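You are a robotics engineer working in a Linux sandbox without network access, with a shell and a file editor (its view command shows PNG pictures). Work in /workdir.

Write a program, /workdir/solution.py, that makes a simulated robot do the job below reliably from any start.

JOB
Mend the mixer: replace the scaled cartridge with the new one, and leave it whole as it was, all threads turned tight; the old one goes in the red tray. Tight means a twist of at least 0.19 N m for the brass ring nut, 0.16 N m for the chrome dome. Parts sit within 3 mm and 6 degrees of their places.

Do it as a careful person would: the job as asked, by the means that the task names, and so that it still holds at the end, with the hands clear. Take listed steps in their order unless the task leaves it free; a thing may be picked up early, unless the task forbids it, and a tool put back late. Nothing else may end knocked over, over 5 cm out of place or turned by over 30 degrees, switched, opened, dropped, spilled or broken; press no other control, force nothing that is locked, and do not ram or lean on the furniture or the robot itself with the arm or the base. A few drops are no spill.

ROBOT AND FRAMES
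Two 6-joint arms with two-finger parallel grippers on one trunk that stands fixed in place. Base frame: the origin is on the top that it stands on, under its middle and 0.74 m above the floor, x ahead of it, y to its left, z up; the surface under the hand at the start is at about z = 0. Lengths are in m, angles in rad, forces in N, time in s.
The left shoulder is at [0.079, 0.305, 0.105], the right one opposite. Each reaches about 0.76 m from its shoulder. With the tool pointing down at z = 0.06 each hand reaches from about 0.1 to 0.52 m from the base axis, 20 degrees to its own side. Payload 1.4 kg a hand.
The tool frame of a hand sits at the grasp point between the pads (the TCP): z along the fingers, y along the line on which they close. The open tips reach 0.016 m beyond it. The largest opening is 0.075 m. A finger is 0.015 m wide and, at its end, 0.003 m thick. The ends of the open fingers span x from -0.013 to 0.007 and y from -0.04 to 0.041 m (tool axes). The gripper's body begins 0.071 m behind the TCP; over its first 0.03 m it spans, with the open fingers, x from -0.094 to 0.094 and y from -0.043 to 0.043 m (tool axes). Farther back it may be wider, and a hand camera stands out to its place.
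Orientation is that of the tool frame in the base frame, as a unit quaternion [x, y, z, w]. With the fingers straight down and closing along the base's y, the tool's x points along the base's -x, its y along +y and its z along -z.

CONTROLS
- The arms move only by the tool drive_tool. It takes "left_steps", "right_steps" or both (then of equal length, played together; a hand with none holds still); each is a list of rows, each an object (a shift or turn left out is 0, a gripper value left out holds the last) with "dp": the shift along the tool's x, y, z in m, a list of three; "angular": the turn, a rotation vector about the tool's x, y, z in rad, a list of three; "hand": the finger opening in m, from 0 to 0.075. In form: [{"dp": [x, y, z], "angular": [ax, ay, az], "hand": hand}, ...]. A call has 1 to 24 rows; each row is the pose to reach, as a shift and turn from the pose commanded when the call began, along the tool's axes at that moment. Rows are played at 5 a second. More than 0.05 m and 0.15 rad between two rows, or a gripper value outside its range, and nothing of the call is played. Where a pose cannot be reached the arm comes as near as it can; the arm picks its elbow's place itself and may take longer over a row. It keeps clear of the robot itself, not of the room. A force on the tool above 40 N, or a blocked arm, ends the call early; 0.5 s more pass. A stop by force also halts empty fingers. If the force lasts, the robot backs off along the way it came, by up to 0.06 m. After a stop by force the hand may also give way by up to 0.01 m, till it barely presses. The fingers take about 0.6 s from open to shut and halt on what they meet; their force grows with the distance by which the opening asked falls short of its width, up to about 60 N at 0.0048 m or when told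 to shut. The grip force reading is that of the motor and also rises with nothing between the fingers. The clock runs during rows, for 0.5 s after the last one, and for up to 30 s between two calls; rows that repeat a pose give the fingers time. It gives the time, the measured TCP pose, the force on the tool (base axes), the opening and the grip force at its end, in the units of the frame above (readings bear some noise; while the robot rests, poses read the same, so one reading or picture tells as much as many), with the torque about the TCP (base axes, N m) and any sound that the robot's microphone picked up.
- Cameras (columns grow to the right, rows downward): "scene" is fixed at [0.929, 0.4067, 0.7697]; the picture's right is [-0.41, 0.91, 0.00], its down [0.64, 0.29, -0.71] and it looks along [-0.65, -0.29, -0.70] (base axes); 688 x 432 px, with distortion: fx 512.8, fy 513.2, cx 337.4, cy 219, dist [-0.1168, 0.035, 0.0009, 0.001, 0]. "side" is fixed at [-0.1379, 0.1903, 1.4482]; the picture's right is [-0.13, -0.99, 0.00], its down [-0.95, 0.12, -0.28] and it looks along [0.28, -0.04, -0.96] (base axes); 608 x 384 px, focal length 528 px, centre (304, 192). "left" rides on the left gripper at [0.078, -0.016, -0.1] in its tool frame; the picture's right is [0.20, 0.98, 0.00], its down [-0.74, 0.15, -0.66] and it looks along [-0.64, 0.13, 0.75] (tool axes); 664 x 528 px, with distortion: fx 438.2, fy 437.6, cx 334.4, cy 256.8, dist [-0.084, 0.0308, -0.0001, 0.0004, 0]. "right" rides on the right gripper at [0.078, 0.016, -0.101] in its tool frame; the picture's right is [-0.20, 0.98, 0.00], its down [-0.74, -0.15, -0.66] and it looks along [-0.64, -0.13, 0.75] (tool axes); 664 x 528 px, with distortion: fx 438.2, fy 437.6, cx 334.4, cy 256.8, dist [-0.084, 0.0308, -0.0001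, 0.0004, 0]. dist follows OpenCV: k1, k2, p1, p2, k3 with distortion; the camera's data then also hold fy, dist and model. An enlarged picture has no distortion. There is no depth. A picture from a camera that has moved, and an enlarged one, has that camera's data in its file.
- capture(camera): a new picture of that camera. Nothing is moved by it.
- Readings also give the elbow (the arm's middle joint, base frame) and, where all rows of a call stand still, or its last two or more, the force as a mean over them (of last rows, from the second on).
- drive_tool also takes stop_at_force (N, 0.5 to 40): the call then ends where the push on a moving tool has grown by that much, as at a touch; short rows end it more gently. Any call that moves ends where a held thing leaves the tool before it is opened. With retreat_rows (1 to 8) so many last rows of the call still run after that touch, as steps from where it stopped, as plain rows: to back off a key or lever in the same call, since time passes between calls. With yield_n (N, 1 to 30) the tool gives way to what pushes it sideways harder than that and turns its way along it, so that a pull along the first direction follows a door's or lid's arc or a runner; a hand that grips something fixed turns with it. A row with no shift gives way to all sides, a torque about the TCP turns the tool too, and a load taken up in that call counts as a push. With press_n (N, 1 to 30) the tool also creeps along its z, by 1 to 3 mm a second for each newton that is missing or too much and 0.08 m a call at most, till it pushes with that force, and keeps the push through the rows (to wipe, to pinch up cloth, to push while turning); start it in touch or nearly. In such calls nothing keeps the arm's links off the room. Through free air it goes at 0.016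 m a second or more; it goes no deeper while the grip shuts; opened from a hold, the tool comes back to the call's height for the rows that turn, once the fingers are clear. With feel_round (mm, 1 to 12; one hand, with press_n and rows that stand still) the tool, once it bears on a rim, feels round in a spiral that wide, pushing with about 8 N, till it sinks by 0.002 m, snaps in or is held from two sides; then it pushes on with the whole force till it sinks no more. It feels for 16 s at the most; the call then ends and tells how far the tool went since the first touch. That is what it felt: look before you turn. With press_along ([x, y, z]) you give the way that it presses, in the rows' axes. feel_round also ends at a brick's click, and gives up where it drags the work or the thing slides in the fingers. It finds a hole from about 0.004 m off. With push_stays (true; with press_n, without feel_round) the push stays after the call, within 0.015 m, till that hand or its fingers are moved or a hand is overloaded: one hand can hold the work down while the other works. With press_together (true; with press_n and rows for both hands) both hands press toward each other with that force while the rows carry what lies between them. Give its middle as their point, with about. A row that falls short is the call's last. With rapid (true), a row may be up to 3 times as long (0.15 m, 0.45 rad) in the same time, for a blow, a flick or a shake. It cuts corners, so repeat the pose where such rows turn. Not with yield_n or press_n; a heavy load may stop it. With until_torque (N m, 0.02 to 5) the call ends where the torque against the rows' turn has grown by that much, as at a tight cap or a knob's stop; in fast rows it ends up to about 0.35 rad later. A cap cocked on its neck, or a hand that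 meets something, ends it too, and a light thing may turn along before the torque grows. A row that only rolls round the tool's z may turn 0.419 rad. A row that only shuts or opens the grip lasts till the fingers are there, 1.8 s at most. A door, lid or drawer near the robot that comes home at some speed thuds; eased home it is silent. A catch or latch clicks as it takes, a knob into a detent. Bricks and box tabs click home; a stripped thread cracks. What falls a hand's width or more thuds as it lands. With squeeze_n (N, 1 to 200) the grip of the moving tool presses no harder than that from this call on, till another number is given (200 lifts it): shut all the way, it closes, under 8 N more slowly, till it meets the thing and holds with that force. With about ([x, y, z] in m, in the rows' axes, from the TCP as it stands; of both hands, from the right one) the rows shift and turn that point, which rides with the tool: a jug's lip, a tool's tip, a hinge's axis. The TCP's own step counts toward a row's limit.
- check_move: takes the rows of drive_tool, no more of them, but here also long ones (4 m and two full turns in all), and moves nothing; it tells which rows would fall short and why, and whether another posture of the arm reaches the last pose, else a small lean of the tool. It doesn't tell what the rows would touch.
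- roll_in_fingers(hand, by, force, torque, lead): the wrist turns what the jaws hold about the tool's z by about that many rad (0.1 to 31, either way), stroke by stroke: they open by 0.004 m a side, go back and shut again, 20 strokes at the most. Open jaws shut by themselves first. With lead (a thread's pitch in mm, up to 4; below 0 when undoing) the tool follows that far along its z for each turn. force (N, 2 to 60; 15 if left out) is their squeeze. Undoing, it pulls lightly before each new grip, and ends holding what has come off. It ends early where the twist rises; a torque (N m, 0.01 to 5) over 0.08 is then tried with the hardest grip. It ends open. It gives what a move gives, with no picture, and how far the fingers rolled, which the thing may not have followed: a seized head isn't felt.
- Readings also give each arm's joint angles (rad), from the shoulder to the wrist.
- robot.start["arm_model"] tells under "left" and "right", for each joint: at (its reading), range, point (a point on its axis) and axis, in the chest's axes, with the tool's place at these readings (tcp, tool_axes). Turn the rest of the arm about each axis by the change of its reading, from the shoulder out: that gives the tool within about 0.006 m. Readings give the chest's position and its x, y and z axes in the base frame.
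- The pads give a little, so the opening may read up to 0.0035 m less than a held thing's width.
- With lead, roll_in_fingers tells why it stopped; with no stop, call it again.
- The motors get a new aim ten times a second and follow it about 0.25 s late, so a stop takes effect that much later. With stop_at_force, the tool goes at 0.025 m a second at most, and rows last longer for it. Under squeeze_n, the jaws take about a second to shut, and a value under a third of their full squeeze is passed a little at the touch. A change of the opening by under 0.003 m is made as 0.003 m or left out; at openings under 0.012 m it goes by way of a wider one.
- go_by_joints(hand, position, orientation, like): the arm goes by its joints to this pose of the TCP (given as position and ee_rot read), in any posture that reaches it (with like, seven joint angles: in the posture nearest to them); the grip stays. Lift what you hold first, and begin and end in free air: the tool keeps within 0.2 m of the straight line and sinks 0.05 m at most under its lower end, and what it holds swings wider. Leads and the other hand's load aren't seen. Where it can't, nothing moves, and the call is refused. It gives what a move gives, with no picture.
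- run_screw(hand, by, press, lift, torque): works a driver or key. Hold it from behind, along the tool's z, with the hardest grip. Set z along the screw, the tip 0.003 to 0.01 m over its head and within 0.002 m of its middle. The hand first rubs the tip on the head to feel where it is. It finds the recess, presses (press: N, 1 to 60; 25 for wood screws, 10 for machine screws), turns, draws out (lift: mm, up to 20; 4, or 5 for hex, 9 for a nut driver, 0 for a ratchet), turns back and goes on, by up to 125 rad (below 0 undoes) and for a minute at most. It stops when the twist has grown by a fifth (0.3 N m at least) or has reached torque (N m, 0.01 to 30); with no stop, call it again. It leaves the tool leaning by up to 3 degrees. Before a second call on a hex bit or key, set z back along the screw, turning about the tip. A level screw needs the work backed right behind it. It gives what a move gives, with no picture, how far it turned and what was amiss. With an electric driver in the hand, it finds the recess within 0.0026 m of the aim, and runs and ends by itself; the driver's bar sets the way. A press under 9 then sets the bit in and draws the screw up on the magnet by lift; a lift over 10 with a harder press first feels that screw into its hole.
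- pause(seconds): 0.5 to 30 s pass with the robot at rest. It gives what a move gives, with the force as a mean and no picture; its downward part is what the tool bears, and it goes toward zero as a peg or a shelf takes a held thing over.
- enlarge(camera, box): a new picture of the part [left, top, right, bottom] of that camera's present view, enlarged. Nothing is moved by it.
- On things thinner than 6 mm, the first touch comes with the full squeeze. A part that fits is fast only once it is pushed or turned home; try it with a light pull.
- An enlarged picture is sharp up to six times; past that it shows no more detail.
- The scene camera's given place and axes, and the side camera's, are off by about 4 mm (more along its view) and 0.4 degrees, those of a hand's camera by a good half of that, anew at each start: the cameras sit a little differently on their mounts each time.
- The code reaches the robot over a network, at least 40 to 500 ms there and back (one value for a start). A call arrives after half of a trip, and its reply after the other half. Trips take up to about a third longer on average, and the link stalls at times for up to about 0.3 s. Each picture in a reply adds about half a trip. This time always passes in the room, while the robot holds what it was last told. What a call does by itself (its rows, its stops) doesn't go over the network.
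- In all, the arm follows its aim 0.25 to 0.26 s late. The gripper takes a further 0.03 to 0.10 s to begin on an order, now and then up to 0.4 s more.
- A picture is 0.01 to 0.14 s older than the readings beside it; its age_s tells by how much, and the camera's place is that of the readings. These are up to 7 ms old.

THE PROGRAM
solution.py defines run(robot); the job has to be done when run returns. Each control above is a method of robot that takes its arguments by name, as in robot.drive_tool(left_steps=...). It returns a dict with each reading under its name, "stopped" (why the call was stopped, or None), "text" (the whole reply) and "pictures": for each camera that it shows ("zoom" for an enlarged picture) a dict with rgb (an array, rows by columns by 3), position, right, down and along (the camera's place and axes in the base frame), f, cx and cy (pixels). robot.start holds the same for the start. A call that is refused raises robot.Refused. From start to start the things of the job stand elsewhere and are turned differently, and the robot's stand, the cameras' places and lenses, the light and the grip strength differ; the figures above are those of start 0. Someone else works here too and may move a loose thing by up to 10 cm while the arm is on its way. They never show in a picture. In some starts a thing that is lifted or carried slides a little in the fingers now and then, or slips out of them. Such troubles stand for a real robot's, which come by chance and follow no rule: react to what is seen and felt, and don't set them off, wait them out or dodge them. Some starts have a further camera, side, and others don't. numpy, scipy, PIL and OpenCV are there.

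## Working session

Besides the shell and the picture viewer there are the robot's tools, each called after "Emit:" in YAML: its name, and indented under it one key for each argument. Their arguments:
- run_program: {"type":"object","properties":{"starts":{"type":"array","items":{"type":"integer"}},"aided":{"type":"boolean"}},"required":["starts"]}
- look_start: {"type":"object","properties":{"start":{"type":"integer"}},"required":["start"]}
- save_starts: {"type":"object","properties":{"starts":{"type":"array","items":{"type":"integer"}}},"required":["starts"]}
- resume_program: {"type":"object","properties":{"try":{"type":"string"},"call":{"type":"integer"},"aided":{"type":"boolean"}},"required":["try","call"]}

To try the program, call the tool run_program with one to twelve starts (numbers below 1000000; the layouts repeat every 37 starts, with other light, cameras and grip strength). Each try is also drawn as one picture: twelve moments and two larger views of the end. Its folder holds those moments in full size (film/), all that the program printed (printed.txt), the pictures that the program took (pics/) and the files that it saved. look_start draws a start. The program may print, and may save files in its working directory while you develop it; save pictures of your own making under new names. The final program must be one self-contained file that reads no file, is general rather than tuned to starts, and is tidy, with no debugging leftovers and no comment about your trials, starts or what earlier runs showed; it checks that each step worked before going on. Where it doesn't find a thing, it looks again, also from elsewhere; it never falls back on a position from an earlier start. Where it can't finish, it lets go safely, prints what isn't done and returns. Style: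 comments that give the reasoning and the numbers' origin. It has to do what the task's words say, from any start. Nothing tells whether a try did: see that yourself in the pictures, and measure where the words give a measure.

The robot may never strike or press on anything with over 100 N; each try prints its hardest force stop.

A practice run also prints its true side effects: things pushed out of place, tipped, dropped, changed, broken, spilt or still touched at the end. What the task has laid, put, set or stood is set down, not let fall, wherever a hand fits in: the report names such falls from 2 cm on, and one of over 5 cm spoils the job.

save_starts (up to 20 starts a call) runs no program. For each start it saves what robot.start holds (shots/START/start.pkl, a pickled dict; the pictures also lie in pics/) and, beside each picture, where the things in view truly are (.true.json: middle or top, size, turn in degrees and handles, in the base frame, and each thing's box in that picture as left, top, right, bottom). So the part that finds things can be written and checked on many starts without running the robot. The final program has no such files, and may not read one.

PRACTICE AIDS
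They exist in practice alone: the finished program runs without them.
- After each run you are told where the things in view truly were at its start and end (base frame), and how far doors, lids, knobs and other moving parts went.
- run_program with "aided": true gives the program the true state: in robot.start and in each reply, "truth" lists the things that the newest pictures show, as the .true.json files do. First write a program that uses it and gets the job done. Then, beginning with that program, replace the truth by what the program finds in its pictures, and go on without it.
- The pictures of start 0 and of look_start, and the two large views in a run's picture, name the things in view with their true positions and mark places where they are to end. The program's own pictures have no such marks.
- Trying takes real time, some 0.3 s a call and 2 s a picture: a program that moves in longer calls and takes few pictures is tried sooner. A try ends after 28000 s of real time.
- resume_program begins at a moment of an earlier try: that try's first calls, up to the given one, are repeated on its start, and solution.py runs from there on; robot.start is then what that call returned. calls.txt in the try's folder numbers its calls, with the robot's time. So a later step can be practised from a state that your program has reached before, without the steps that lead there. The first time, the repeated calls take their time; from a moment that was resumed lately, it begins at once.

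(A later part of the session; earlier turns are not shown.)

```bash
cd /workdir; sed -n 1,520p solution.py
```

```text
"""Mend the mixer: swap its scaled cartridge for the new one and put it together again.

The lever, the dome, the ring nut and the old cartridge come off in turn.  The first three wait
on the board and the old cartridge goes in the tray; then all goes back in the reverse order.

One hand does the work, guided by its own camera.  The fits allow about 2 mm, but the joint
readings are some degrees off, so the arm is first calibrated against the board and the mixer's
base plate.  After that each part is measured in a picture right before it is gripped, and once
more in the fingers before it is fitted.  A part that is moved or dropped is searched for, and
stood up again if it has toppled.

Lengths are in m and angles in rad, unless said otherwise.
"""
import copy
import math
from contextlib import suppress
from functools import cached_property, lru_cache
from itertools import islice

import cv2
import numpy as np
from scipy.spatial import ConvexHull
from scipy.spatial.transform import Rotation

MM = 1e-3
UP = np.array([0.0, 0.0, 1.0])


class GiveUp(Exception):
    """The job cannot go on."""


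class Mishap(Exception):
    """A step went wrong, but may be tried again."""


# ---------------------------------------------------------------------------- geometry

def unit(v):
    v = np.asarray(v, float)
    return v / (np.linalg.norm(v, axis=-1, keepdims=True) + 1e-12)


def wrap(angle, period=2 * math.pi):
    return (angle + period / 2) % period - period / 2


def turn(vector):
    """Rotation matrix of a rotation vector."""
    return cv2.Rodrigues(np.asarray(vector, float))[0]


def rotvec(matrix):
    return Rotation.from_matrix(matrix).as_rotvec()


def heading(yaw):
    return np.array([math.cos(yaw), math.sin(yaw), 0.0])


def gap(a, b):
    """Distance between two points, seen from above."""
    return math.hypot(a[0] - b[0], a[1] - b[1])


class Pose:
    """A rigid placement: position p and rotation matrix R."""

    def __init__(self, p=(0, 0, 0), R=None):
        self.p = np.array(p, float)
        self.R = np.eye(3) if R is None else np.array(R, float)

    def __matmul__(self, other):
        return Pose(self.p + self.R @ other.p, self.R @ other.R)

    def __call__(self, points):
        return np.asarray(points, float) @ self.R.T + self.p

    def inv(self):
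        return Pose(-self.R.T @ self.p, self.R.T)

    def shifted(self, by):
        return Pose(self.p + by, self.R)

    def raised(self, by):
        return self.shifted(by * UP)

    def turned(self, vector, about=None):
        """Turned by a rotation vector about a point (its own origin if none is given)."""
        about = self.p if about is None else about
        R = turn(vector)
        return Pose(about + R @ (self.p - about), R @ self.R)

    def toward(self, other, share):
        return Pose(self.p + share * (other.p - self.p),
                    turn(share * rotvec(other.R @ self.R.T)) @ self.R)

    def offset(self, other):
        """Distance and angle to another pose."""
        return np.linalg.norm(other.p - self.p), np.linalg.norm(rotvec(other.R @ self.R.T))

    @property
    def yaw(self):
        return math.atan2(self.R[1, 0], self.R[0, 0])

    @property
    def tilt(self):
        return math.acos(np.clip(self.R[2, 2], -1, 1))


def standing(p, yaw=0.0):
    return Pose(p, turn(yaw * UP))


def pointing_down(p, yaw, lean=0.0):
    """Tool pose with the fingers down, leaning toward `yaw`, the way its camera then looks."""
    return Pose(p, turn(yaw * UP) @ turn([0, -lean, 0]) @ np.diag([-1.0, 1.0, -1.0]))


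def box(x, y, z):
    """Corners of the box with these ranges."""
    return np.array([(a, b, c) for a in x for b in y for c in z], float)


def grid(*ranges):
    """All combinations of the values in these ranges, one a row."""
    return np.stack(np.meshgrid(*ranges, indexing='ij'), -1).reshape(-1, len(ranges))


def lathe(*profile, sides=48):
    """Points of a body of revolution, from (radius, height) pairs."""
    angles = np.arange(sides) * 2 * math.pi / sides
    return np.array([(r * math.cos(a), r * math.sin(a), z) for r, z in profile for a in angles])


def along_lines(corners, step, closed=False):
    """Points spaced along a chain of straight lines, and their tangents."""
    corners = np.array(corners, float)
    points, tangents = [], []
    for a, b in zip(corners, np.roll(corners, -1, 0) if closed else corners[1:]):
        count = math.ceil(np.linalg.norm(b - a) / step)
        points.append(a + np.outer((np.arange(count) + 0.5) / count, b - a))
        tangents.append(np.tile((b - a) / count, (count, 1)))
    return np.concatenate(points), np.concatenate(tangents)


class Solid:
    """Convex hull of some points, for tests of what hides or touches what."""

    def __init__(self, points):
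        self.hull = ConvexHull(points)
        planes = np.unique(np.round(self.hull.equations, 5), axis=0)
        self.normals, self.levels = planes[:, :3], planes[:, 3]

    def edges(self):
        """Each edge's two ends, and the normals of the two faces that meet in it."""
        hull = self.hull
        for face, neighbours in enumerate(hull.neighbors):
            for k, other in enumerate(neighbours):
                normals = hull.equations[[face, other], :3]
                if other > face and normals[0] @ normals[1] < 0.9999:
                    yield hull.points[np.delete(hull.simplices[face], k)], normals

    def distance(self, points):
        """A lower bound of each point's distance; negative inside."""
        return (points @ self.normals.T + self.levels).max(1)

    def span(self, eye, points, grown=0.0):
        """Where each line of sight enters and leaves the solid, grown by that much all round."""
        outside = self.normals @ eye + self.levels - grown
        rate = (points - eye) @ self.normals.T
        with np.errstate(divide='ignore', invalid='ignore'):
            crossing = -outside / rate
        return (np.where(rate < 0, crossing, 0.0).max(1, initial=0.0),
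                np.where(rate >= 0, crossing, 1.0).min(1, initial=1.0))

    def hides(self, eye, points, grown=0.0):
        return np.less(*self.span(eye, points, grown))


class Shape:
    """A rigid body of convex solids, with rings marked on it and maybe a bore; given in mm."""

    def __init__(self, *solids, rings=(), bore=None):
        self.solids = [Solid(np.array(points) * MM) for points in solids]
        self.bore = None if bore is None else Solid(bore * MM)
        self.rings = [np.array(ring) * MM for ring in rings]
        self.corners = np.concatenate([s.hull.points[s.hull.vertices] for s in self.solids])
        self.bounds = Solid(box(*zip(self.corners.min(0), self.corners.max(0))))

    @cached_property
    def edges(self):
        """Short pieces of all edges: middle, vector, and the normals to both sides."""
        lines = [(*along_lines(ends, 1.5 * MM), normals)
                 for solid in self.solids for ends, normals in solid.edges()]
        lines += [(*along_lines(ring, 1.5 * MM, True), np.array([UP, UP])) for ring in self.rings]
        points, vectors, normals = zip(*lines)
        counts = [len(piece) for piece in points]
        return np.concatenate(points), np.concatenate(vectors), np.repeat(normals, counts, 0)

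    @cached_property
    def probes(self):
        """Points some 6 mm apart along the edges, for tests of clearance."""
        points = np.r_[self.corners, self.edges[0]]
        return points[np.unique(np.round(points / (6 * MM)), axis=0, return_index=True)[1]]

    def hides(self, eye, points, grown=0.0):
        hidden = self.bounds.hides(eye, points, grown)
        near = points[hidden]
        hidden[hidden] = np.any([solid.hides(eye, near, grown) for solid in self.solids], 0)
        return hidden

    def distance(self, points, most=0.05):
        """How near the nearest of the points comes, if nearer than `most`."""
        near = self.bounds.distance(points) < most
        return min(solid.distance(points[near]).min(initial=most) for solid in self.solids)

    def outline(self, eye):
        """The pieces that show as edges from there: silhouettes, sharp creases and rings."""
        points, vectors, normals = self.edges
        facing = np.einsum('nik,nk->ni', normals, eye - points) > 0
        bend = (normals[:, 0] * normals[:, 1]).sum(1)
        shown = (facing[:, 0] != facing[:, 1]) | (facing[:, 0] & (bend < 0.8)) | (bend == 1)
        points, vectors = points[shown], vectors[shown]
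        # The solids are shrunk a little, so that they don't hide their own edges.
        enter, leave = np.stack([solid.span(eye, points, -0.15 * MM) for solid in self.solids], 1)
        hidden = enter < leave
        if self.bore:
            hollow = self.bore.span(eye, points, 0.15 * MM)
            hidden &= (enter < hollow[0]) | (leave > hollow[1])
        return points[~hidden.any(0)], vectors[~hidden.any(0)]


# ---------------------------------------------------------------------------- the arm

TIP = 16.5 * MM     # how far the finger tips reach past the TCP
OPEN = 0.075        # the largest opening
FULL = 200          # the squeeze that sets no limit, in N
OUT_OF_REACH = 'out of reach'

# One finger, in mm and tool axes, y counted outward from its pad.  Traced in the hand
# camera's pictures: the outer front edge, and the pad's tip and slanting back edge.
FINGER_OUTER = np.array([(6.4, 3.4, 13.1), (6.8, 7.7, -12.8), (6.9, 23.2, -50.2)]) * MM
FINGER_INNER = np.array([(6.2, 0.0, 13.8), (-7.1, 0.0, 13.9), (-50.0, 2.2, -36.5)]) * MM


@lru_cache(maxsize=None)
def hand_shape(opening_mm, camera_y=None):
    """Fingers, their brackets, the gripper's plate and motor, and the camera on its stalk.

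    In mm and tool axes, as traced in enlarged side views of the hand.
    """
    waist = [(7, 0, -13), (7, 7.7, -13), (-30, 0, -13), (-30, 7.7, -13)]
    end = waist + box((-7, 6.5), (0, 3.4), (14,)).tolist()
    root = waist + box((-62, 7), (1, 23), (-50,)).tolist()
    bracket = box((-92, 8), (0, 24), (-72, -48))
    solids = [(np.array(piece) + [0, opening_mm / 2, 0]) * [1, side, 1]
              for side in (-1, 1) for piece in (end, root, bracket)]
    solids += [box((-94, 14), (-45, 45), (-84, -66)), box((-92, -12), (-32, 32), (-160, -84))]
    if camera_y is not None:
        camera = box((74, 98), (camera_y - 12, camera_y + 12), (-122, -98))
        solids.append(np.r_[box((-12,), (-3, 3), (-113, -107)), camera])
    return Shape(*solids)


# The arm's foot is a post on a plate, about its first joint; the controller sees their hull.
FOOT_HULL = Solid(np.r_[box((-36, 36), (-100, 100), (0, 5)), lathe((33, 62), sides=16)] * MM)


def jacobian(pose, points, axes):
    """How the tool shifts and turns with each joint, one joint a column."""
    return np.r_[np.cross(axes, pose.p - points).T, axes.T]


class Kinematics:
    """Forward and inverse kinematics of the six moving joints, from the robot's arm model."""

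    def __init__(self, start, side):
        model = start['arm_model'][side]
        chest = Pose(start['chest position'], np.array(start['chest axes']).T)
        self.moving = [i for i, (low, high) in enumerate(model['range']) if high > low]
        self.home = np.array(model['at'])[self.moving]
        self.limits = np.array(model['range'])[self.moving]
        self.points = chest(np.array(model['point'])[self.moving])
        self.axes = unit(np.array(model['axis'])[self.moving] @ chest.R.T)
        self.tool = chest @ Pose(model['tcp'], turn(rotvec(np.array(model['tool_axes']).T)))
        self.full_agility = np.linalg.det(jacobian(self.tool, self.points, self.axes))

    def forward(self, q):
        """Tool pose, and a point and the direction of each joint's axis."""
        R, shift = np.eye(3), np.zeros(3)
        points, axes = np.empty((6, 3)), np.empty((6, 3))
        for i in range(6):
            points[i], axes[i] = R @ self.points[i] + shift, R @ self.axes[i]
            R = R @ turn(self.axes[i] * (q[i] - self.home[i]))
            shift = points[i] - R @ self.points[i]
        return Pose(shift, R) @ self.tool, points, axes

    def inverse(self, goal, seed):
        """Joint angles near the seed that give this pose, limits aside; None if there are none."""
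        q = np.array(seed, float)
        for _ in range(30):
            pose, points, axes = self.forward(q)
            error = np.r_[goal.p - pose.p, rotvec(goal.R @ pose.R.T)]
            if np.abs(error).max() < 1e-5:
                return q
            rates = jacobian(pose, points, axes)
            step = np.linalg.solve(rates.T @ rates + 1e-6 * np.eye(6), rates.T @ error)
            q += step * min(1.0, 0.5 / np.abs(step).max())
        return None

    def track(self, goal, seed):
        """The same for a pose that the seed nearly gives; the seed will do if the search strays."""
        q = self.inverse(goal, seed)
        return seed if q is None or np.abs(q - seed).max() > 0.3 else q

    def agility(self, q):
        """About 1 in a working posture, and 0 in a singular one: with the wrist over the foot."""
        return np.linalg.det(jacobian(*self.forward(q))) / self.full_agility

    def room(self, q):
        """How far each joint is from its nearer limit."""
        return np.minimum(q - self.limits[:, 0], self.limits[:, 1] - q)

    def weight(self, q):
        """Gravity torque on each joint.  Rough link masses (kg) do: the sag per N m is fitted."""
        pose, at, axes = self.forward(q)
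        centres = np.array([(at[1] + at[2]) / 2, (at[2] + at[3]) / 2, (at[3] + at[4]) / 2,
                            at[5], pose([-0.045, 0, -0.09])])
        loads = np.outer([1.4, 1.0, 0.5, 0.4, 0.8], -9.81 * UP)
        moments = np.cross(centres[None] - at[:, None], loads[None])
        return (np.einsum('jk,jlk->jl', axes, moments) * np.triu(np.ones((6, 5)), -1)).sum(1)


class Arm:
    """One arm, moved in true poses: each is turned into readings through the error model.

    The model (`errors`) holds each joint's offset, sag per N m and play, a shift and turn of
    the hand on the wrist, the height and tilt of the arm's foot, and a stretch of the space.
    """
    JOINTS, OFFSET = slice(0, 18), slice(0, 6)
    HAND_SHIFT, HAND_TURN = slice(18, 21), slice(21, 24)
    FOOT, STRETCH = slice(24, 27), slice(27, 36)
    PITCH = 3           # the wrist joint that limits how high the hand can point straight down
    SPARE = 0.08        # kept from joint limits: the controller keeps 0.035, friction takes 0.03
    ROW = 0.04, 0.13    # longest row used, a little under the 0.05 m and 0.15 rad allowed

    def __init__(self, robot, side):
        self.robot, self.side = robot, side
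        self.kin = Kinematics(robot.start, side)
        self.errors = np.zeros(36)
        self.given_mount = self.kin.tool.inv() @ camera_pose(robot.start['pictures'][side])
        self.mount, self.white = self.given_mount, np.ones(3)
        self.snapped = False        # whether a catch was heard to take since the last press began
        self.take(robot.start)
        self.aim = self.read        # the pose that the next rows count from

    def hand(self, opening):
        """The shape of the hand with its camera."""
        return hand_shape(round(opening / MM), round(self.given_mount.p[1] / MM))

    def locate(self, read, angles):
        """The joint angles are given to 1 mrad only, so they are worked out from the pose."""
        self.read, self.q = read, self.kin.track(read, angles)

    def take(self, reply):
        """Note the readings in a reply."""
        side = self.side
        axes = Rotation.from_quat(reply[side + '_ee_rot']).as_matrix()
        self.locate(Pose(reply[side + '_position'], axes),
                    np.array(reply[side + '_joint angles'])[self.kin.moving])
        self.width = reply[side + '_width']
        self.torque = np.array(reply[side + '_wrist_torque'])
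        self.stopped = reply.get('stopped')
        if not self.stopped and OUT_OF_REACH in reply.get('text', ''):
            self.stopped = OUT_OF_REACH
        self.snapped |= 'snap' in str(reply.get('heard'))

    def frames(self):
        """The foot's and the hand's errors as poses, and the stretch as a matrix."""
        height, roll, pitch = self.errors[self.FOOT]
        return (Pose(height * UP, turn([roll, pitch, 0])),
                Pose(self.errors[self.HAND_SHIFT], turn(self.errors[self.HAND_TURN])),
                np.eye(3) + self.errors[self.STRETCH].reshape(3, 3))

    def loads(self, q):
        """What offset, sag and play are multiplied by; a tenth of a N m takes up the play."""
        weight = self.kin.weight(q)
        return np.array([np.ones(6), weight, np.tanh(weight / 0.1)])

    def bend(self, q):
        return (self.errors[self.JOINTS].reshape(3, 6) * self.loads(q)).sum(0)

    def pose_at(self, q):
        foot, hand, stretch = self.frames()
        pose = foot @ self.kin.forward(q + self.bend(q))[0] @ hand
        return Pose(self.kin.tool.p + stretch @ (pose.p - self.kin.tool.p), pose.R)

    def twists(self, q):
        """How the hand moves with each of the errors: (shift at the origin, turn), one a row."""
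        tool, points, axes = self.kin.forward(q + self.bend(q))
        joints = np.c_[np.cross(points, axes), axes]
        return np.r_[(self.loads(q)[:, :, None] * joints).reshape(18, 6),
                     np.c_[tool.R.T, np.zeros((3, 3))],
                     np.c_[np.cross(tool.p, tool.R.T), tool.R.T],
                     np.eye(6)[2:5],
                     np.kron(np.eye(6)[:3], (tool.p - self.kin.tool.p)[:, None])]

    @property
    def pose(self):
        """Where the tool truly is."""
        return self.pose_at(self.q)

    @property
    def goal(self):
        """Where the tool is told to be; it differs from `pose` while the hand presses."""
        return self.pose_at(self.kin.track(self.aim, self.q))

    def joints_for(self, pose, seed=None):
        """Readings at which the tool truly has this pose, limits aside."""
        foot, hand, stretch = self.frames()
        pose = Pose(self.kin.tool.p + np.linalg.solve(stretch, pose.p - self.kin.tool.p), pose.R)
        bent = self.kin.inverse(foot.inv() @ pose @ hand.inv(),
                                self.kin.home if seed is None else seed)
        if bent is None:
            return None
        return bent - self.bend(bent - self.bend(bent - self.errors[self.OFFSET]))

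    def room(self, pose):
        """How far the joints stay from their limits at this pose; below 0 it is out of reach."""
        q = self.joints_for(pose)
        return -1.0 if q is None else self.kin.room(q).min()

    def clearance(self, q, tool, hand):
        """How far the hand keeps from the arm's own foot, shoulder and upper arm (70 mm thick).

        The calibration leaves the foot's place open, but the TCP reads within a few mm of it.
        """
        read, at, _ = self.kin.forward(q)
        points = Pose(read.p, tool.R)(hand.probes)
        rods = np.r_[np.linspace(at[0], at[1], 4), np.linspace(at[1], at[2], 14)]
        return min(np.linalg.norm(points[:, None] - rods, axis=2).min() - 35 * MM,
                   FOOT_HULL.distance(points - at[0] * [1, 1, 0]).min() + 5 * MM)

    def allows(self, *poses):
        """Whether the controller would let the arm swing to the first pose, and go on through all."""
        joints = [self.joints_for(pose) for pose in poses]
        joints[:1] = np.linspace(self.q, joints[0], 13)[1:]
        rows = self.rows([self.kin.forward(q)[0] for q in joints])
        return 'fall short' not in self.robot.check_move(**{self.side + '_steps': rows})['text']

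    def bearing(self, point):
        """Direction from the shoulder to a point."""
        away = point - self.kin.points[0]
        return math.atan2(away[1], away[0])

    def leaned(self, pose):
        """The pose, leaned outward about the TCP just as far as the wrist needs."""
        across = np.cross(heading(self.bearing(pose.p)), UP)
        q = None
        for _ in range(12):
            q = self.joints_for(pose, q)
            short = 0.1 if q is None else self.SPARE - self.kin.room(q)[self.PITCH]
            if short < 0.002:
                break
            pose = pose.turned(across * min(0.6 * short, 0.15))
        return pose

    def rows(self, poses):
        """The rows that take the tool through these poses, given as they would read."""
        rows, last = [], np.zeros(3)
        for pose in poses:
            step = self.aim.inv() @ pose
            # Past half a turn the angle counts on, or the row would mean the other way round.
            short = rotvec(step.R)
            last = min(short, short - 2 * math.pi * unit(short), key=lambda v: np.linalg.norm(v - last))
            rows.append({'dp': step.p.tolist(), 'angular': last.tolist()})
        return rows

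    def play(self, joints, **options):
        """Drive through these readings, one row each; False if the robot stopped on the way.

        A path may graze a joint's limit, and is then clipped to it.  A call takes 24 rows at most.
        """
        if any(q is None or self.kin.room(q).min() < -0.25 for q in joints):
            raise Mishap('a move is out of reach')
        poses = [self.kin.forward(np.clip(q, *self.kin.limits.T))[0] for q in joints]
        for first in range(0, len(poses), 24):
            rows = self.rows(poses[first:first + 24])
            try:
                self.take(self.robot.drive_tool(**{self.side + '_steps': rows}, **options))
            except self.robot.Refused as refusal:
                raise Mishap(f'a move was refused: {refusal}') from refusal
            self.aim = self.read if self.stopped else poses[first:first + 24][-1]
            if self.stopped:
                return False
        return True

    def follow(self, path, pace=ROW, rest=1, **options):
        """Drive along path(0..1), a curve of true poses, in rows no longer than `pace`."""
        probes = [path(share) for share in np.linspace(0, 1, 9)]
        longest = np.max([a.offset(b) for a, b in zip(probes, probes[1:])], axis=0)
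        count = max(1, math.ceil(8 * (longest / pace).max() - 0.01))
        joints = [self.q]
        for i in range(count):
            joints.append(self.joints_for(path((i + 1) / count), joints[-1]))
        return self.play(joints[1:] + joints[-1:] * rest, **options)

    def push(self, goal, step=2 * MM, rest=2, **options):
        """A slow straight move that may end in contact; the soft joints then do the pressing."""
        start = self.goal
        return self.follow(lambda share: start.toward(goal, share), (step, 0.03), rest, **options)

    def press(self, goal, give, stage=3 * MM):
        """Push toward a goal in stages, till the tool lags by `give`; returns how far it is short.

        The force reading holds too much friction to stop on, but the lag tells: 1 mm is 3 N.
        """
        start, self.snapped = self.goal, False
        way, count = unit(goal.p - start.p), max(1, math.ceil(start.offset(goal)[0] / stage))
```

```bash
cd /workdir; sed -n 521,1050p solution.py
```

```text
        for i in range(count):
            went = self.push(start.toward(goal, (i + 1) / count), rest=1)
            if not went or (self.goal.p - self.pose.p) @ way > give or self.snapped:
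                break
        return (goal.p - self.pose.p) @ way

    def ease(self):
        """Stop pushing or pulling, so that the hand stays put when the fingers open."""
        self.push(self.pose, rest=1)

    def arrived(self, unhindered):
        """After a move through free air, count on from the measured pose, so errors don't add."""
        if not unhindered:
            raise Mishap(f'a move ended early: {self.stopped}')
        self.aim = self.read

    def move(self, goal, step=0.03, **options):
        """A straight move through free air, leaning where the wrist needs it."""
        start, goal = self.goal, self.leaned(goal)
        self.arrived(self.follow(lambda share: self.leaned(start.toward(goal, share)),
                                 (step, 0.1), **options))

    def settle(self, goal, within=0.6 * MM):
        """Move to a pose and make up for the joints' friction, which leaves the tool short."""
        goal = self.leaned(goal)
        for _ in range(4):
            self.move(goal, step=0.01)
            distance, angle = self.pose.offset(goal)
            if distance < within and angle < 0.012:
                break

    def swing(self, q):
        """Go to a posture by the joints, the fingers lifted so as not to dip on the way."""
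        start = self.kin.track(self.aim, self.q)
        floor = min(self.pose.p[2], self.pose_at(q).p[2], 0.23) - 2 * MM
        for lift in np.arange(0, 1, 0.1):
            def path(share):
                bow = np.eye(6)[self.PITCH] * lift * math.sin(math.pi * share)
                return self.pose_at(start + share * (q - start) - bow)
            if all(path(share).p[2] > floor for share in np.linspace(0, 1, 13)):
                break
        self.arrived(self.follow(path, (0.035, 0.12), rest=2))

    def fingers(self, width, squeeze=FULL):
        """Open or shut the fingers where the hand is; returns the opening reached."""
        rows = [{'hand': float(width)}] * 4         # they need 0.6 s, and may begin late
        self.take(self.robot.drive_tool(**{self.side + '_steps': rows}, squeeze_n=squeeze))
        if self.stopped:
            self.aim = self.read
        return self.width

    def look(self, at=None, radius=0.0):
        """A picture from the hand camera: all of it, or enlarged round a ball at that place."""
        if at is None:
            picture = self.robot.capture(camera=self.side)['pictures'][self.side]
        else:
            reply = self.robot.enlarge(camera=self.side, box=self.window(at, radius))
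            picture = reply['pictures']['zoom']
        # The arm may have crept on since its last reading; the picture's own pose tells.
        self.locate(camera_pose(picture) @ self.given_mount.inv(), self.q)
        return View(picture, self)

    def window(self, at, radius):
        """The box round a ball in the picture; a fifth of it at least, since more zoom is blur."""
        lens = self.robot.start['pictures'][self.side]
        size = np.array(lens['rgb'].shape[1::-1])
        x, y, depth = (self.pose @ self.mount).inv()(at)
        depth = max(depth, 0.05)
        half = np.clip(lens['f'] * radius / depth / size[1], 0.1, 0.5) * size
        middle = np.array([lens['cx'], lens['cy']]) + lens['f'] * np.array([x, y]) / depth
        middle = np.clip(middle, half, size - half)
        return [int(round(v)) for v in np.r_[middle - half, middle + half]]


# ---------------------------------------------------------------------------- pictures

def camera_pose(picture):
    axes = np.array([picture['right'], picture['down'], picture['along']]).T
    return Pose(picture['position'], turn(rotvec(axes)))


class View:
    """A picture from the hand camera, with the state of the arm that took it."""

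    def __init__(self, picture, arm):
        self.rgb = np.asarray(picture['rgb'])
        self.size = np.array(self.rgb.shape[1::-1])
        self.focal = np.array([picture['f'], picture.get('fy', picture['f'])], float)
        self.centre = np.array([picture['cx'], picture['cy']], float)
        self.distortion = np.array(picture.get('dist', np.zeros(5)), float)
        self.arm, self.q, self.width = arm, arm.q, arm.width
        self.tool, self.slack = arm.pose, np.zeros(6)
        self.hand = hand_shape(round(arm.width / MM))

    @property
    def camera(self):
        return self.tool @ self.arm.mount

    def smooth(self, sigma=0.8):
        return cv2.GaussianBlur((self.rgb / self.arm.white).astype(np.float32), (0, 0), sigma)

    @cached_property
    def off_green(self):
        """Zero on the board, lit or shaded (red 0.8, blue 0.98 of green); higher elsewhere."""
        return self.smooth() @ np.float32([1.25, -2.0, 1.02])

    @cached_property
    def tones(self):
        """The picture on a scale on which shaded edges count nearly as much as lit ones."""
        return np.log(self.smooth() + 25)

    @cached_property
    def grain(self):
        """At each pixel the edge's direction, as cosine and sine of twice its angle.

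        The length is near 1 on any clear edge, so strong edges don't outvote faint ones.
        It falls off below a slope of 0.04 a pixel, where the sensor's noise begins.
        """
        gx, gy = (cv2.Sobel(self.tones, -1, dx, 1 - dx, scale=1 / 8) for dx in (1, 0))
        xx, yy, xy = (gx * gx).sum(2), (gy * gy).sum(2), (gx * gy).sum(2)
        return np.dstack([xx - yy, 2 * xy]) / (xx + yy + np.float32(0.04 ** 2))[..., None]

    @cached_property
    def busy(self):
        """How dense the edges are round each pixel, from 0 on a plain surface up to 1."""
        edges = np.linalg.norm(self.grain, axis=2) > 0.6
        return cv2.GaussianBlur(edges.astype(np.float32), (0, 0), 6)

    @cached_property
    def colours(self):
        """Masks by hue, which shade leaves as it is.

        In (log G/R, log B/G) the board measures (0.23, -0.02), the table (0, 0), the plate
        (0.08, 0.08), the tray (-0.8, -0.1), the new cartridge (0.7, 0.5) and brass (-0.2, -0.5).
        """
        red, green, blue = np.log(self.smooth(1.5) + 4).transpose(2, 0, 1)
        a, b = green - red, blue - green
        masks = {'green': (a - b > 0.13) & (a > 0.11) & (a < 0.38) & (b < 0.1) & (b > -0.18),
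                 'red': (a < -0.4) & (b > 0.5 * a),
                 'blue': (a > 0.25) & (b > 0.22),
                 'brass': (a < -0.03) & (a > -0.5) & (b < -0.25)}
        return {name: cv2.medianBlur(mask.astype(np.uint8), 5) for name, mask in masks.items()}

    def distort(self, flat):
        """OpenCV's lens model, held back far outside the picture, where it would fold over."""
        x, y = flat[..., 0], flat[..., 1]
        k1, k2, p1, p2 = self.distortion[:4]
        r2 = np.minimum(x * x + y * y, 2.0)
        radial = 1 + k1 * r2 + k2 * r2 * r2
        return np.stack([x * radial + 2 * p1 * x * y + p2 * (r2 + 2 * x * x),
                         y * radial + 2 * p2 * x * y + p1 * (r2 + 2 * y * y)], -1)

    def project(self, points):
        local = self.camera.inv()(points)
        flat = local[..., :2] / np.maximum(local[..., 2:], 1e-3)
        return self.centre + self.focal * self.distort(flat)

    def rays(self, pixels):
        """The directions in which the pixels look."""
        flat = bent = (pixels - self.centre) / self.focal
        for _ in range(4):
            flat = flat + bent - self.distort(flat)
        return np.c_[flat, np.ones(len(flat))] @ self.camera.R.T

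    def on_level(self, pixels, z):
        """The points at this height that the pixels show."""
        rays, eye = self.rays(pixels), self.camera.p
        return eye + rays * ((z - eye[2]) / np.minimum(rays[:, 2], -0.05))[:, None]

    def sample(self, image, pixels):
        """Interpolated values of an image at any array of pixels."""
        flat = pixels.reshape(-1, 2).astype(np.float32)
        # OpenCV takes no maps with over 32767 rows or columns, so the list is folded.
        padded = np.r_[flat, np.zeros((512 - len(flat) % 512, 2), np.float32)]
        values = cv2.remap(image, padded.reshape(-1, 512, 2), None, cv2.INTER_LINEAR,
                           borderMode=cv2.BORDER_REPLICATE)
        return values.reshape(-1, *image.shape[2:])[:len(flat)].reshape(
            pixels.shape[:-1] + image.shape[2:])

    def framed(self, pixels, margin=3):
        return ((pixels > margin) & (pixels < self.size - 1 - margin)).all(-1)

    def sees(self, points, margin=3, clear=1.5 * MM):
        """Which points are in the picture, and not behind the hand itself."""
        seen = self.framed(self.project(points), margin) & (self.camera.inv()(points)[:, 2] > 0.03)
        return seen & ~self.hand.hides(self.arm.mount.p, self.tool.inv()(points), clear)

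    def tinted(self, colour, points):
        """For those of the points that the picture shows: whether they have this colour."""
        return self.sample(self.colours[colour], self.project(points))[self.sees(points)]

    def across(self, points, tangents):
        """Pixels of edge points, and the edges' unit normals in the picture."""
        pixels = self.project(points)
        along = unit(self.project(points + 0.2 * MM * unit(tangents)) - pixels)
        return pixels, np.stack([along[..., 1], -along[..., 0]], -1)

    def slopes(self, points, normals):
        """How far each pixel moves along its normal, per m that its point moves."""
        moved = self.project(points[:, None] + 0.1 * MM * np.eye(3))
        return np.einsum('nik,nk->ni', moved - self.project(points)[:, None], normals) / (0.1 * MM)

    def profiles(self, image, pixels, normals, reach, breadth=2):
        """The image's rise per pixel across each edge, at steps of half a pixel."""
        steps = np.arange(-reach - 1, reach + 1.01, 0.5)
        along = np.stack([-normals[:, 1], normals[:, 0]], -1)
        strips = (pixels[:, None, None] + steps[:, None, None] * normals[:, None, None]
                  + np.arange(-breadth, breadth + 1)[:, None] * along[:, None, None])
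        values = self.sample(image, strips).mean(2)
        return steps[1:-1], values[:, 2:] - values[:, :-2]


def best_peaks(steps, rises, merit):
    """For each profile the peak of highest merit: its place, to a part of a pixel, and height."""
    peaks = (rises[:, 1:-1] >= rises[:, 2:]) & (rises[:, 1:-1] >= rises[:, :-2])
    index = np.argmax(peaks * merit[:, 1:-1], 1) + 1
    rows = np.arange(len(index))
    before, top, after = (rises[rows, index + i] for i in (-1, 0, 1))
    vertex = np.clip((before - after) / np.minimum(before - 2 * top + after, -1e-6), -1, 1) / 2
    return steps[index] + vertex * (steps[1] - steps[0]), top * peaks[rows, index - 1]


# ---------------------------------------------------------------------------- where to look from

def postures(arm, toward, count, seed):
    """Random postures (as joint readings) with the hand over the table in a given direction.

    They lie round the one with the upper arm upright, the forearm level and the fingers down.
    """
    rng = np.random.default_rng(seed)
    swivel = arm.kin.home[0] + arm.bearing(arm.kin.tool.p) - toward
    middle = np.array([swivel, 0.0, 1.7, 1.25, math.pi / 2, 0.0])
    spread = np.array([0.7, 0.7, 0.6, 0.25, 0.7, 1.95])
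    return middle + spread * rng.uniform(-1, 1, (count, 6))


def foresee(arm, joints, points, allowed, margin=25):
    """The postures whose tool pose is allowed, and which of the points each would show."""
    view = View(arm.robot.start['pictures'][arm.side], arm)
    kept, shown = [], []
    for q in joints[arm.kin.room(joints).min(1) > arm.SPARE]:
        view.tool = arm.pose_at(q)
        if allowed(view.tool) and arm.kin.agility(q) > 0.15:    # below, the joints have to whirl
            steep = unit(view.camera.p - points)[:, 2] > 0.55       # a grazing look tells little
            kept.append(q)
            shown.append(view.sees(points, margin, 3 * MM) & steep)
    return np.array(kept).reshape(-1, 6), np.array(shown).reshape(-1, len(points))


def covering(joints, shown, count):
    """A few postures that between them show as many of the points as they can."""
    worth, chosen = np.ones(shown.shape[1]), []
    for _ in range(min(count, len(joints))):
        best = np.argmax(shown @ worth)
        chosen.append(joints[best])
        worth[shown[best]] *= 0.2
    return chosen


def spread_out(joints, traits, count):
    """Postures whose traits are as unlike each other as possible."""
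    apart, chosen = np.linalg.norm(traits - traits.sum(0) / max(len(traits), 1), axis=1), []
    for _ in range(min(count, len(joints))):
        best = np.argmax(apart)
        distance = np.linalg.norm(traits - traits[best], axis=1)
        apart = np.minimum(apart, distance) if chosen else distance
        chosen.append(joints[best])
    return chosen


def tour(start, joints):
    """The postures in an order that makes for short moves."""
    left, order = list(joints), []
    while left:
        start = left.pop(int(np.argmin([np.linalg.norm(q - start) for q in left])))
        order.append(start)
    return order


# ---------------------------------------------------------------------------- calibration

SHARED = 4      # so many neighbouring points on an edge share their errors, and count as one


def robust_weights(residuals, scale):
    """Cauchy weights: a residual of several times the scale hardly counts."""
    return 1 / (1 + (residuals / scale) ** 2) / scale ** 2


def fit_mount(arm, views):
    """Find where the camera truly sits on the hand, from the outline of the open fingers.

    The fingers stay put in all pictures while the background changes, so the mean picture
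    shows them dark on an even ground.
    """
    view = copy.copy(views[0])
    view.tool, arm.mount = Pose(), arm.given_mount
    light = np.mean([np.log(v.smooth().mean(2) + 10) for v in views], 0)
    points, tangents = [], []
    for side in (-1, 1):
        for line, sense in ((FINGER_OUTER, 1), (FINGER_INNER, -1)):
            p, t = along_lines((line + [0, view.width / 2, 0]) * [1, side, 1], 2.5 * MM)
            points.append(p)
            tangents.append(t * side * sense)
    points, tangents = np.concatenate(points), np.concatenate(tangents)
    normals = view.across(points, tangents)[1]
    # The mount is some 3 mm off, more along the view: search three times as far, then refine.
    steps = np.arange(-8, 8.1) * MM
    shifts = grid(steps, steps, 1.5 * steps[::2]) @ arm.mount.R.T
    pixels = view.project(points + shifts[:, None])
    contrast = view.sample(light, pixels + 3 * normals) - view.sample(light, pixels - 3 * normals)
    shift = shifts[np.argmax(np.minimum(contrast, 0.4).mean(1))]
    for reach in (5, 3, 2, 2):
        pixels, normals = view.across(points + shift, tangents)
        steps, rises = view.profiles(light, pixels, normals, reach)
        offsets, heights = best_peaks(steps, rises, rises)
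        slopes = view.slopes(points + shift, normals)
        weighted = slopes.T * robust_weights(offsets, reach / 3) * (heights > 0.02)
        shift = shift + np.linalg.solve(weighted @ slopes + np.eye(3), weighted @ offsets)
    if np.median(np.abs(offsets)) > 1:
        raise Mishap('the fingers are not seen clearly enough to calibrate the camera')
    arm.mount = arm.given_mount.shifted(-shift)
    # The fingers are a neutral grey, which tells the colour of the light.
    faces = view.project(grid([6.5 * MM], [-1, 1], np.arange(-45, -20) * MM)
                         * [1, view.width / 2 + 5 * MM, 1] + shift)
    grey = np.sum([v.sample(v.rgb, faces).mean(0) for v in views], 0)
    arm.white = grey / grey.mean()


class Plan:
    """The table seen from above, as a map of cells, from some pictures."""
    CELL = 4 * MM

    def __init__(self, views, middle, reach, level, relief=None):
        steps = np.arange(-reach, reach, self.CELL)
        self.cells = grid(middle[0] + steps, middle[1] + steps, [level])
        if relief:
            self.cells[:, 2] += relief(self.cells)
        self.views, self.shape = views, (len(steps), len(steps))
        self.seen = np.array([view.sees(self.cells) for view in views])

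    def share(self, colour):
        """In what share of the pictures that show a cell it has this colour."""
        hits = [view.sample(view.colours[colour], view.project(self.cells)) for view in self.views]
        return (hits * self.seen).sum(0) / np.maximum(self.seen.sum(0), 1)

    def specks(self, colour):
        """Like `share`, but without the areas of that colour that are too wide to be a part."""
        share = self.share(colour).reshape(self.shape).astype(np.float32)
        narrow = (cv2.GaussianBlur(share, (0, 0), 0.03 / self.CELL) < 0.5).astype(np.uint8)
        return (share * (cv2.distanceTransform(narrow, cv2.DIST_L2, 3) > 0.04 / self.CELL)).ravel()

    def busy(self, unseen):
        """How dense the edges are at each cell, in the picture that shows it plainest."""
        values = [view.sample(view.busy, view.project(self.cells)) for view in self.views]
        return np.where(self.seen.any(0), np.where(self.seen, values, 1).min(0), unseen)

    def blobs(self, evidence):
        """Weight and middle of each patch where the evidence is above zero."""
        evidence = cv2.GaussianBlur(evidence.reshape(self.shape).astype(np.float32), (0, 0), 1.5)
        count, labels = cv2.connectedComponents((evidence > 0).astype(np.uint8))
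        patches = [(evidence * (labels == label)).ravel() for label in range(1, count)]
        return [(patch.sum(), patch @ self.cells / patch.sum()) for patch in patches]

    def rectangle(self, evidence, size):
        """Pose of the rectangle that covers the most evidence, and the mean of it there."""
        evidence = (evidence * self.seen.any(0)).reshape(self.shape).astype(np.float32)
        half = math.ceil(math.hypot(*size) / 2 / self.CELL)
        steps = np.arange(-half, half + 1) * self.CELL
        best = None, -1.0
        for yaw in np.radians(np.arange(0, 180, 2)):
            inset = np.array(size) / 2 - np.abs(grid(steps, steps) @ turn(yaw * UP)[:2, :2])
            mask = np.clip(inset.min(1) / self.CELL + 0.5, 0, 1).reshape(len(steps), -1)
            means = cv2.filter2D(evidence, -1, mask / mask.sum(), borderType=cv2.BORDER_CONSTANT)
            if means.max() > best[1]:
                best = standing(self.cells[means.argmax()] * [1, 1, 0], yaw), means.max()
        return best


class Landmark:
    """A flat rectangle of known size and height whose edges the arm is calibrated against."""

    def __init__(self, size, level, green_inside, pose):
        self.size, self.level, self.green_inside, self.pose = size, level, green_inside, pose
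        corners = np.array([(1, 1, 0), (-1, 1, 0), (-1, -1, 0), (1, -1, 0)]) * [*size, 0] / 2
        self.points, tangents = along_lines(corners + level * UP, sum(size) / 90, closed=True)
        self.tangents = -tangents

    def covers(self, points, margin=0.0):
        return (np.abs(self.pose.inv()(points)[:, :2]) < np.array(self.size) / 2 + margin).all(1)

    def edges(self, view, reach, others):
        """Outline points, their normals in the picture, and how many pixels off the edge is found.

        Also returns how many points should have shown an edge.
        """
        points, rough = self.pose(self.points), reach > 15
        shown = view.sees(points, -reach, 0) if rough else view.sees(points, reach + 3, 3 * MM)
        for other in others:
            shown &= ~other.hides(view.camera.p, points, 2 * MM)
        pixels, normals = view.across(points[shown], self.tangents[shown] @ self.pose.R.T)
        if rough:
            # Far from the fit, the board's edge is where the last green ends, going outward.
            green = view.colours['green'].astype(np.float32)
            steps, rises = view.profiles(-green, pixels, normals, reach, 1)
            offsets, heights = best_peaks(steps, rises, (rises > 0.3) * (steps + reach + 1))
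            beyond = view.on_level(pixels + (offsets + 4)[:, None] * normals, self.level)
            found = (heights > 0.3) & view.sees(beyond, 5, 3 * MM)
        else:
            steps, rises = view.profiles(view.off_green, pixels, normals, reach, 3)
            if self.green_inside:
                # The wooden rim gives a second rise farther out: take the first clear one.
                merit = (rises > 0.45 * rises.max(1, keepdims=True)) * (reach + 1 - steps)
            else:
                merit = rises = -rises
            offsets, heights = best_peaks(steps, rises, merit)
            found = heights > 2.0
        return points[shown][found], normals[found], offsets[found], shown.sum()


# How large each of the arm's errors may be, as a standard deviation, in the order of `Arm.errors`.
# The tool is 2 to 6 degrees off in all.  An offset of the first joint would only turn the whole
# scene, which does no harm, so it is held at zero.
ERROR_SPREAD = np.r_[np.radians([0.01, 3, 3, 3, 3, 3]),
                     np.radians([0.001, 0.1, 0.3, 0.4, 0.8, 0.3]),
                     [0.003] * 6,
                     [2 * MM] * 3, np.radians([0.3] * 3),
                     4 * MM, np.radians([0.5, 1.2]),
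                     [0.007] * 9]
SLACK = np.radians([0.08] * 6)


def calibrate(arm, views, landmarks, reaches, others=()):
    """Fit the arm's errors and the landmarks' places so that all pictures agree (Gauss-Newton).

    Each round looks for the edges within a reach, in pixels.  Each picture also gets a little
    slack of its own in each joint, for what the model lacks.  Returns the share of the
    landmarks' outlines that is then found within a pixel.
    """
    own = len(arm.errors)
    first_view = own + 3 * len(landmarks)
    spread = np.r_[ERROR_SPREAD, np.ones(first_view - own), np.tile(SLACK, len(views))]
    for reach in reaches:
        rows, misses, tried = [], [], 0
        for i, view in enumerate(views):
            twists = arm.twists(view.q + view.slack)
            for k, landmark in enumerate(landmarks):
                points, normals, offsets, count = landmark.edges(view, reach, others)
                slopes = view.slopes(points, normals)
                spin = np.cross(points - landmark.pose.p, slopes)[:, 2]
                row = np.zeros((len(points), len(spread)))
                row[:, :own] = -np.c_[slopes, np.cross(points, slopes)] @ twists.T
                row[:, own + 3 * k:][:, :3] = np.c_[slopes[:, :2], spin]
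                row[:, first_view + 6 * i:][:, :6] = row[:, :6]
                rows.append(row)
                misses.append(offsets)
                tried += count
        rows, misses = np.concatenate(rows), np.concatenate(misses)
        now = np.concatenate([arm.errors, np.zeros(first_view - own), *[v.slack for v in views]])
        step = np.zeros(len(spread))
        for scale in np.geomspace(reach / 2, max(reach / 12, 0.7), 6):
            weighted = rows.T * robust_weights(misses - rows @ step, scale) / SHARED
            step = np.linalg.solve(weighted @ rows + np.diag(spread ** -2),
                                   weighted @ misses - now / spread ** 2)
        arm.errors = arm.errors + step[:own]
        for landmark, (x, y, yaw) in zip(landmarks, step[own:first_view].reshape(-1, 3)):
            landmark.pose = landmark.pose.turned(yaw * UP).shifted([x, y, 0])
        for view, slack in zip(views, step[first_view:].reshape(-1, 6)):
            view.slack = view.slack + slack
            view.tool = arm.pose_at(view.q + view.slack)
    return np.sum(np.abs(misses - rows @ step) < 1.0) / max(tried, 1)


# ---------------------------------------------------------------------------- the parts

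# The board's green face, the mixer's base plate and the tray: sizes, and heights above the table.
BOARD_SIZE, BOARD_TOP = (0.5978, 0.2578), 10 * MM
PLATE_SIZE, PLATE_TOP = (0.16, 0.12), 22.7 * MM
TRAY_SIZE, TRAY_FLOOR, TRAY_RIM = (0.13, 0.10), 14 * MM, 35 * MM

# Outlines in mm as measured in the hand camera's pictures.  Each part's origin is at the bottom
# of its axis; the spout and the lever's handle point along +x, the cartridge's rib along +y.
CARTRIDGE_BODY = [lathe((16.3, 0), (17.5, 1.2), (17.5, 35.5)),
                  lathe((12, 35.5), (12, 54.5), (10.8, 57))]
STEM = box((-4.5, 4.5), (-4.5, 4.5), (57, 73))
SPOUT = np.r_[box((15,), (-14.4, 14.4), (42, 67.6)), box((114.4,), (-14.4, 14.4), (75, 86.6))]
HANDLE = np.r_[box((15,), (-10.3, 10.3), (14, 22.7)), box((15,), (-9.2, 9.2), (24.2,)),
               box((93.5,), (-10.3, 10.3), (28, 30)), box((93.5,), (-9.2, 9.2), (31.5,))]
SOLIDS = {
    'mixer': [box((-80, 80), (-60, 60), (10, 22.7)), lathe((27.4, 22.7), (27.4, 27.8)),
              lathe((23, 27.8), (23, 118)), SPOUT],
    'cartridge': [*CARTRIDGE_BODY, STEM],
    'nut': [lathe((18.3, 0), (19.5, 0.8), (19.5, 6)), lathe((17.6, 6), (17.6, 18))],
    'dome': [lathe((23.5, 0), (23.5, 12.5), (19.5, 15.5), (13.7, 16.8))],
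    'lever': [lathe((21, 0), (22.4, 2), (22.5, 20), (21.2, 22.2), (16.4, 24.5), (5, 26.4)), HANDLE],
}
# The rims of holes, and the lever's two dots for hot and cold.
RINGS = {
    'mixer': [lathe((20, 118))],
    'cartridge': [],
    'nut': [lathe((13.2, 0)), lathe((12.5, 18))],
    'dome': [lathe((21.3, 0)), lathe((13.7, 16.8))],
    'lever': [lathe((6.5, 0)), *[lathe((2, 26.5), sides=16) + [0, y, 0] for y in (-3.2, 3.2)]],
}
BORES = {'nut': lathe((13.2, -1), (12.5, 19)),
         'dome': lathe((21.3, -1), (21.3, 11.2), (13.7, 16.9))}

# Heights of a part's bottom above the table, in mm: where it is home in the mixer; where it can
# first catch as it comes down; and where it comes to rest, which for the nut and the dome is on
# the start of the thread.
SEATS = {'mixer': 0.0, 'cartridge': 76.5, 'nut': 112.0, 'dome': 118.0, 'lever': 136.0}
CATCHES = {'cartridge': 118.0, 'nut': 133.5, 'dome': 130.0, 'lever': 149.5}
RESTS = {'cartridge': 76.5, 'nut': 117.5, 'dome': 120.0, 'lever': 136.0}

# A loose cartridge's turn is unknown at first, so it is looked for with a round stem.
ROUND_CARTRIDGE = Shape(*CARTRIDGE_BODY, lathe((5.3, 57), (5.3, 73), sides=24))
TRAY = Shape(*[box((s * 62, s * 65), (-50, 50), (10, 35)) for s in (-1, 1)],
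             *[box((-65, 65), (s * 47, s * 50), (10, 35)) for s in (-1, 1)])
TRAY_HULL = Solid(TRAY.corners)


@lru_cache(maxsize=None)
def assembly(*kinds):
    """The shape of some parts as they sit together; the first of them gives the origin."""
    def placed(table):
        return [points + (SEATS[kind] - SEATS[kinds[0]]) * UP
                for kind in kinds for points in table[kind]]
    return Shape(*placed(SOLIDS), rings=placed(RINGS), bore=BORES.get(kinds[0]))
```

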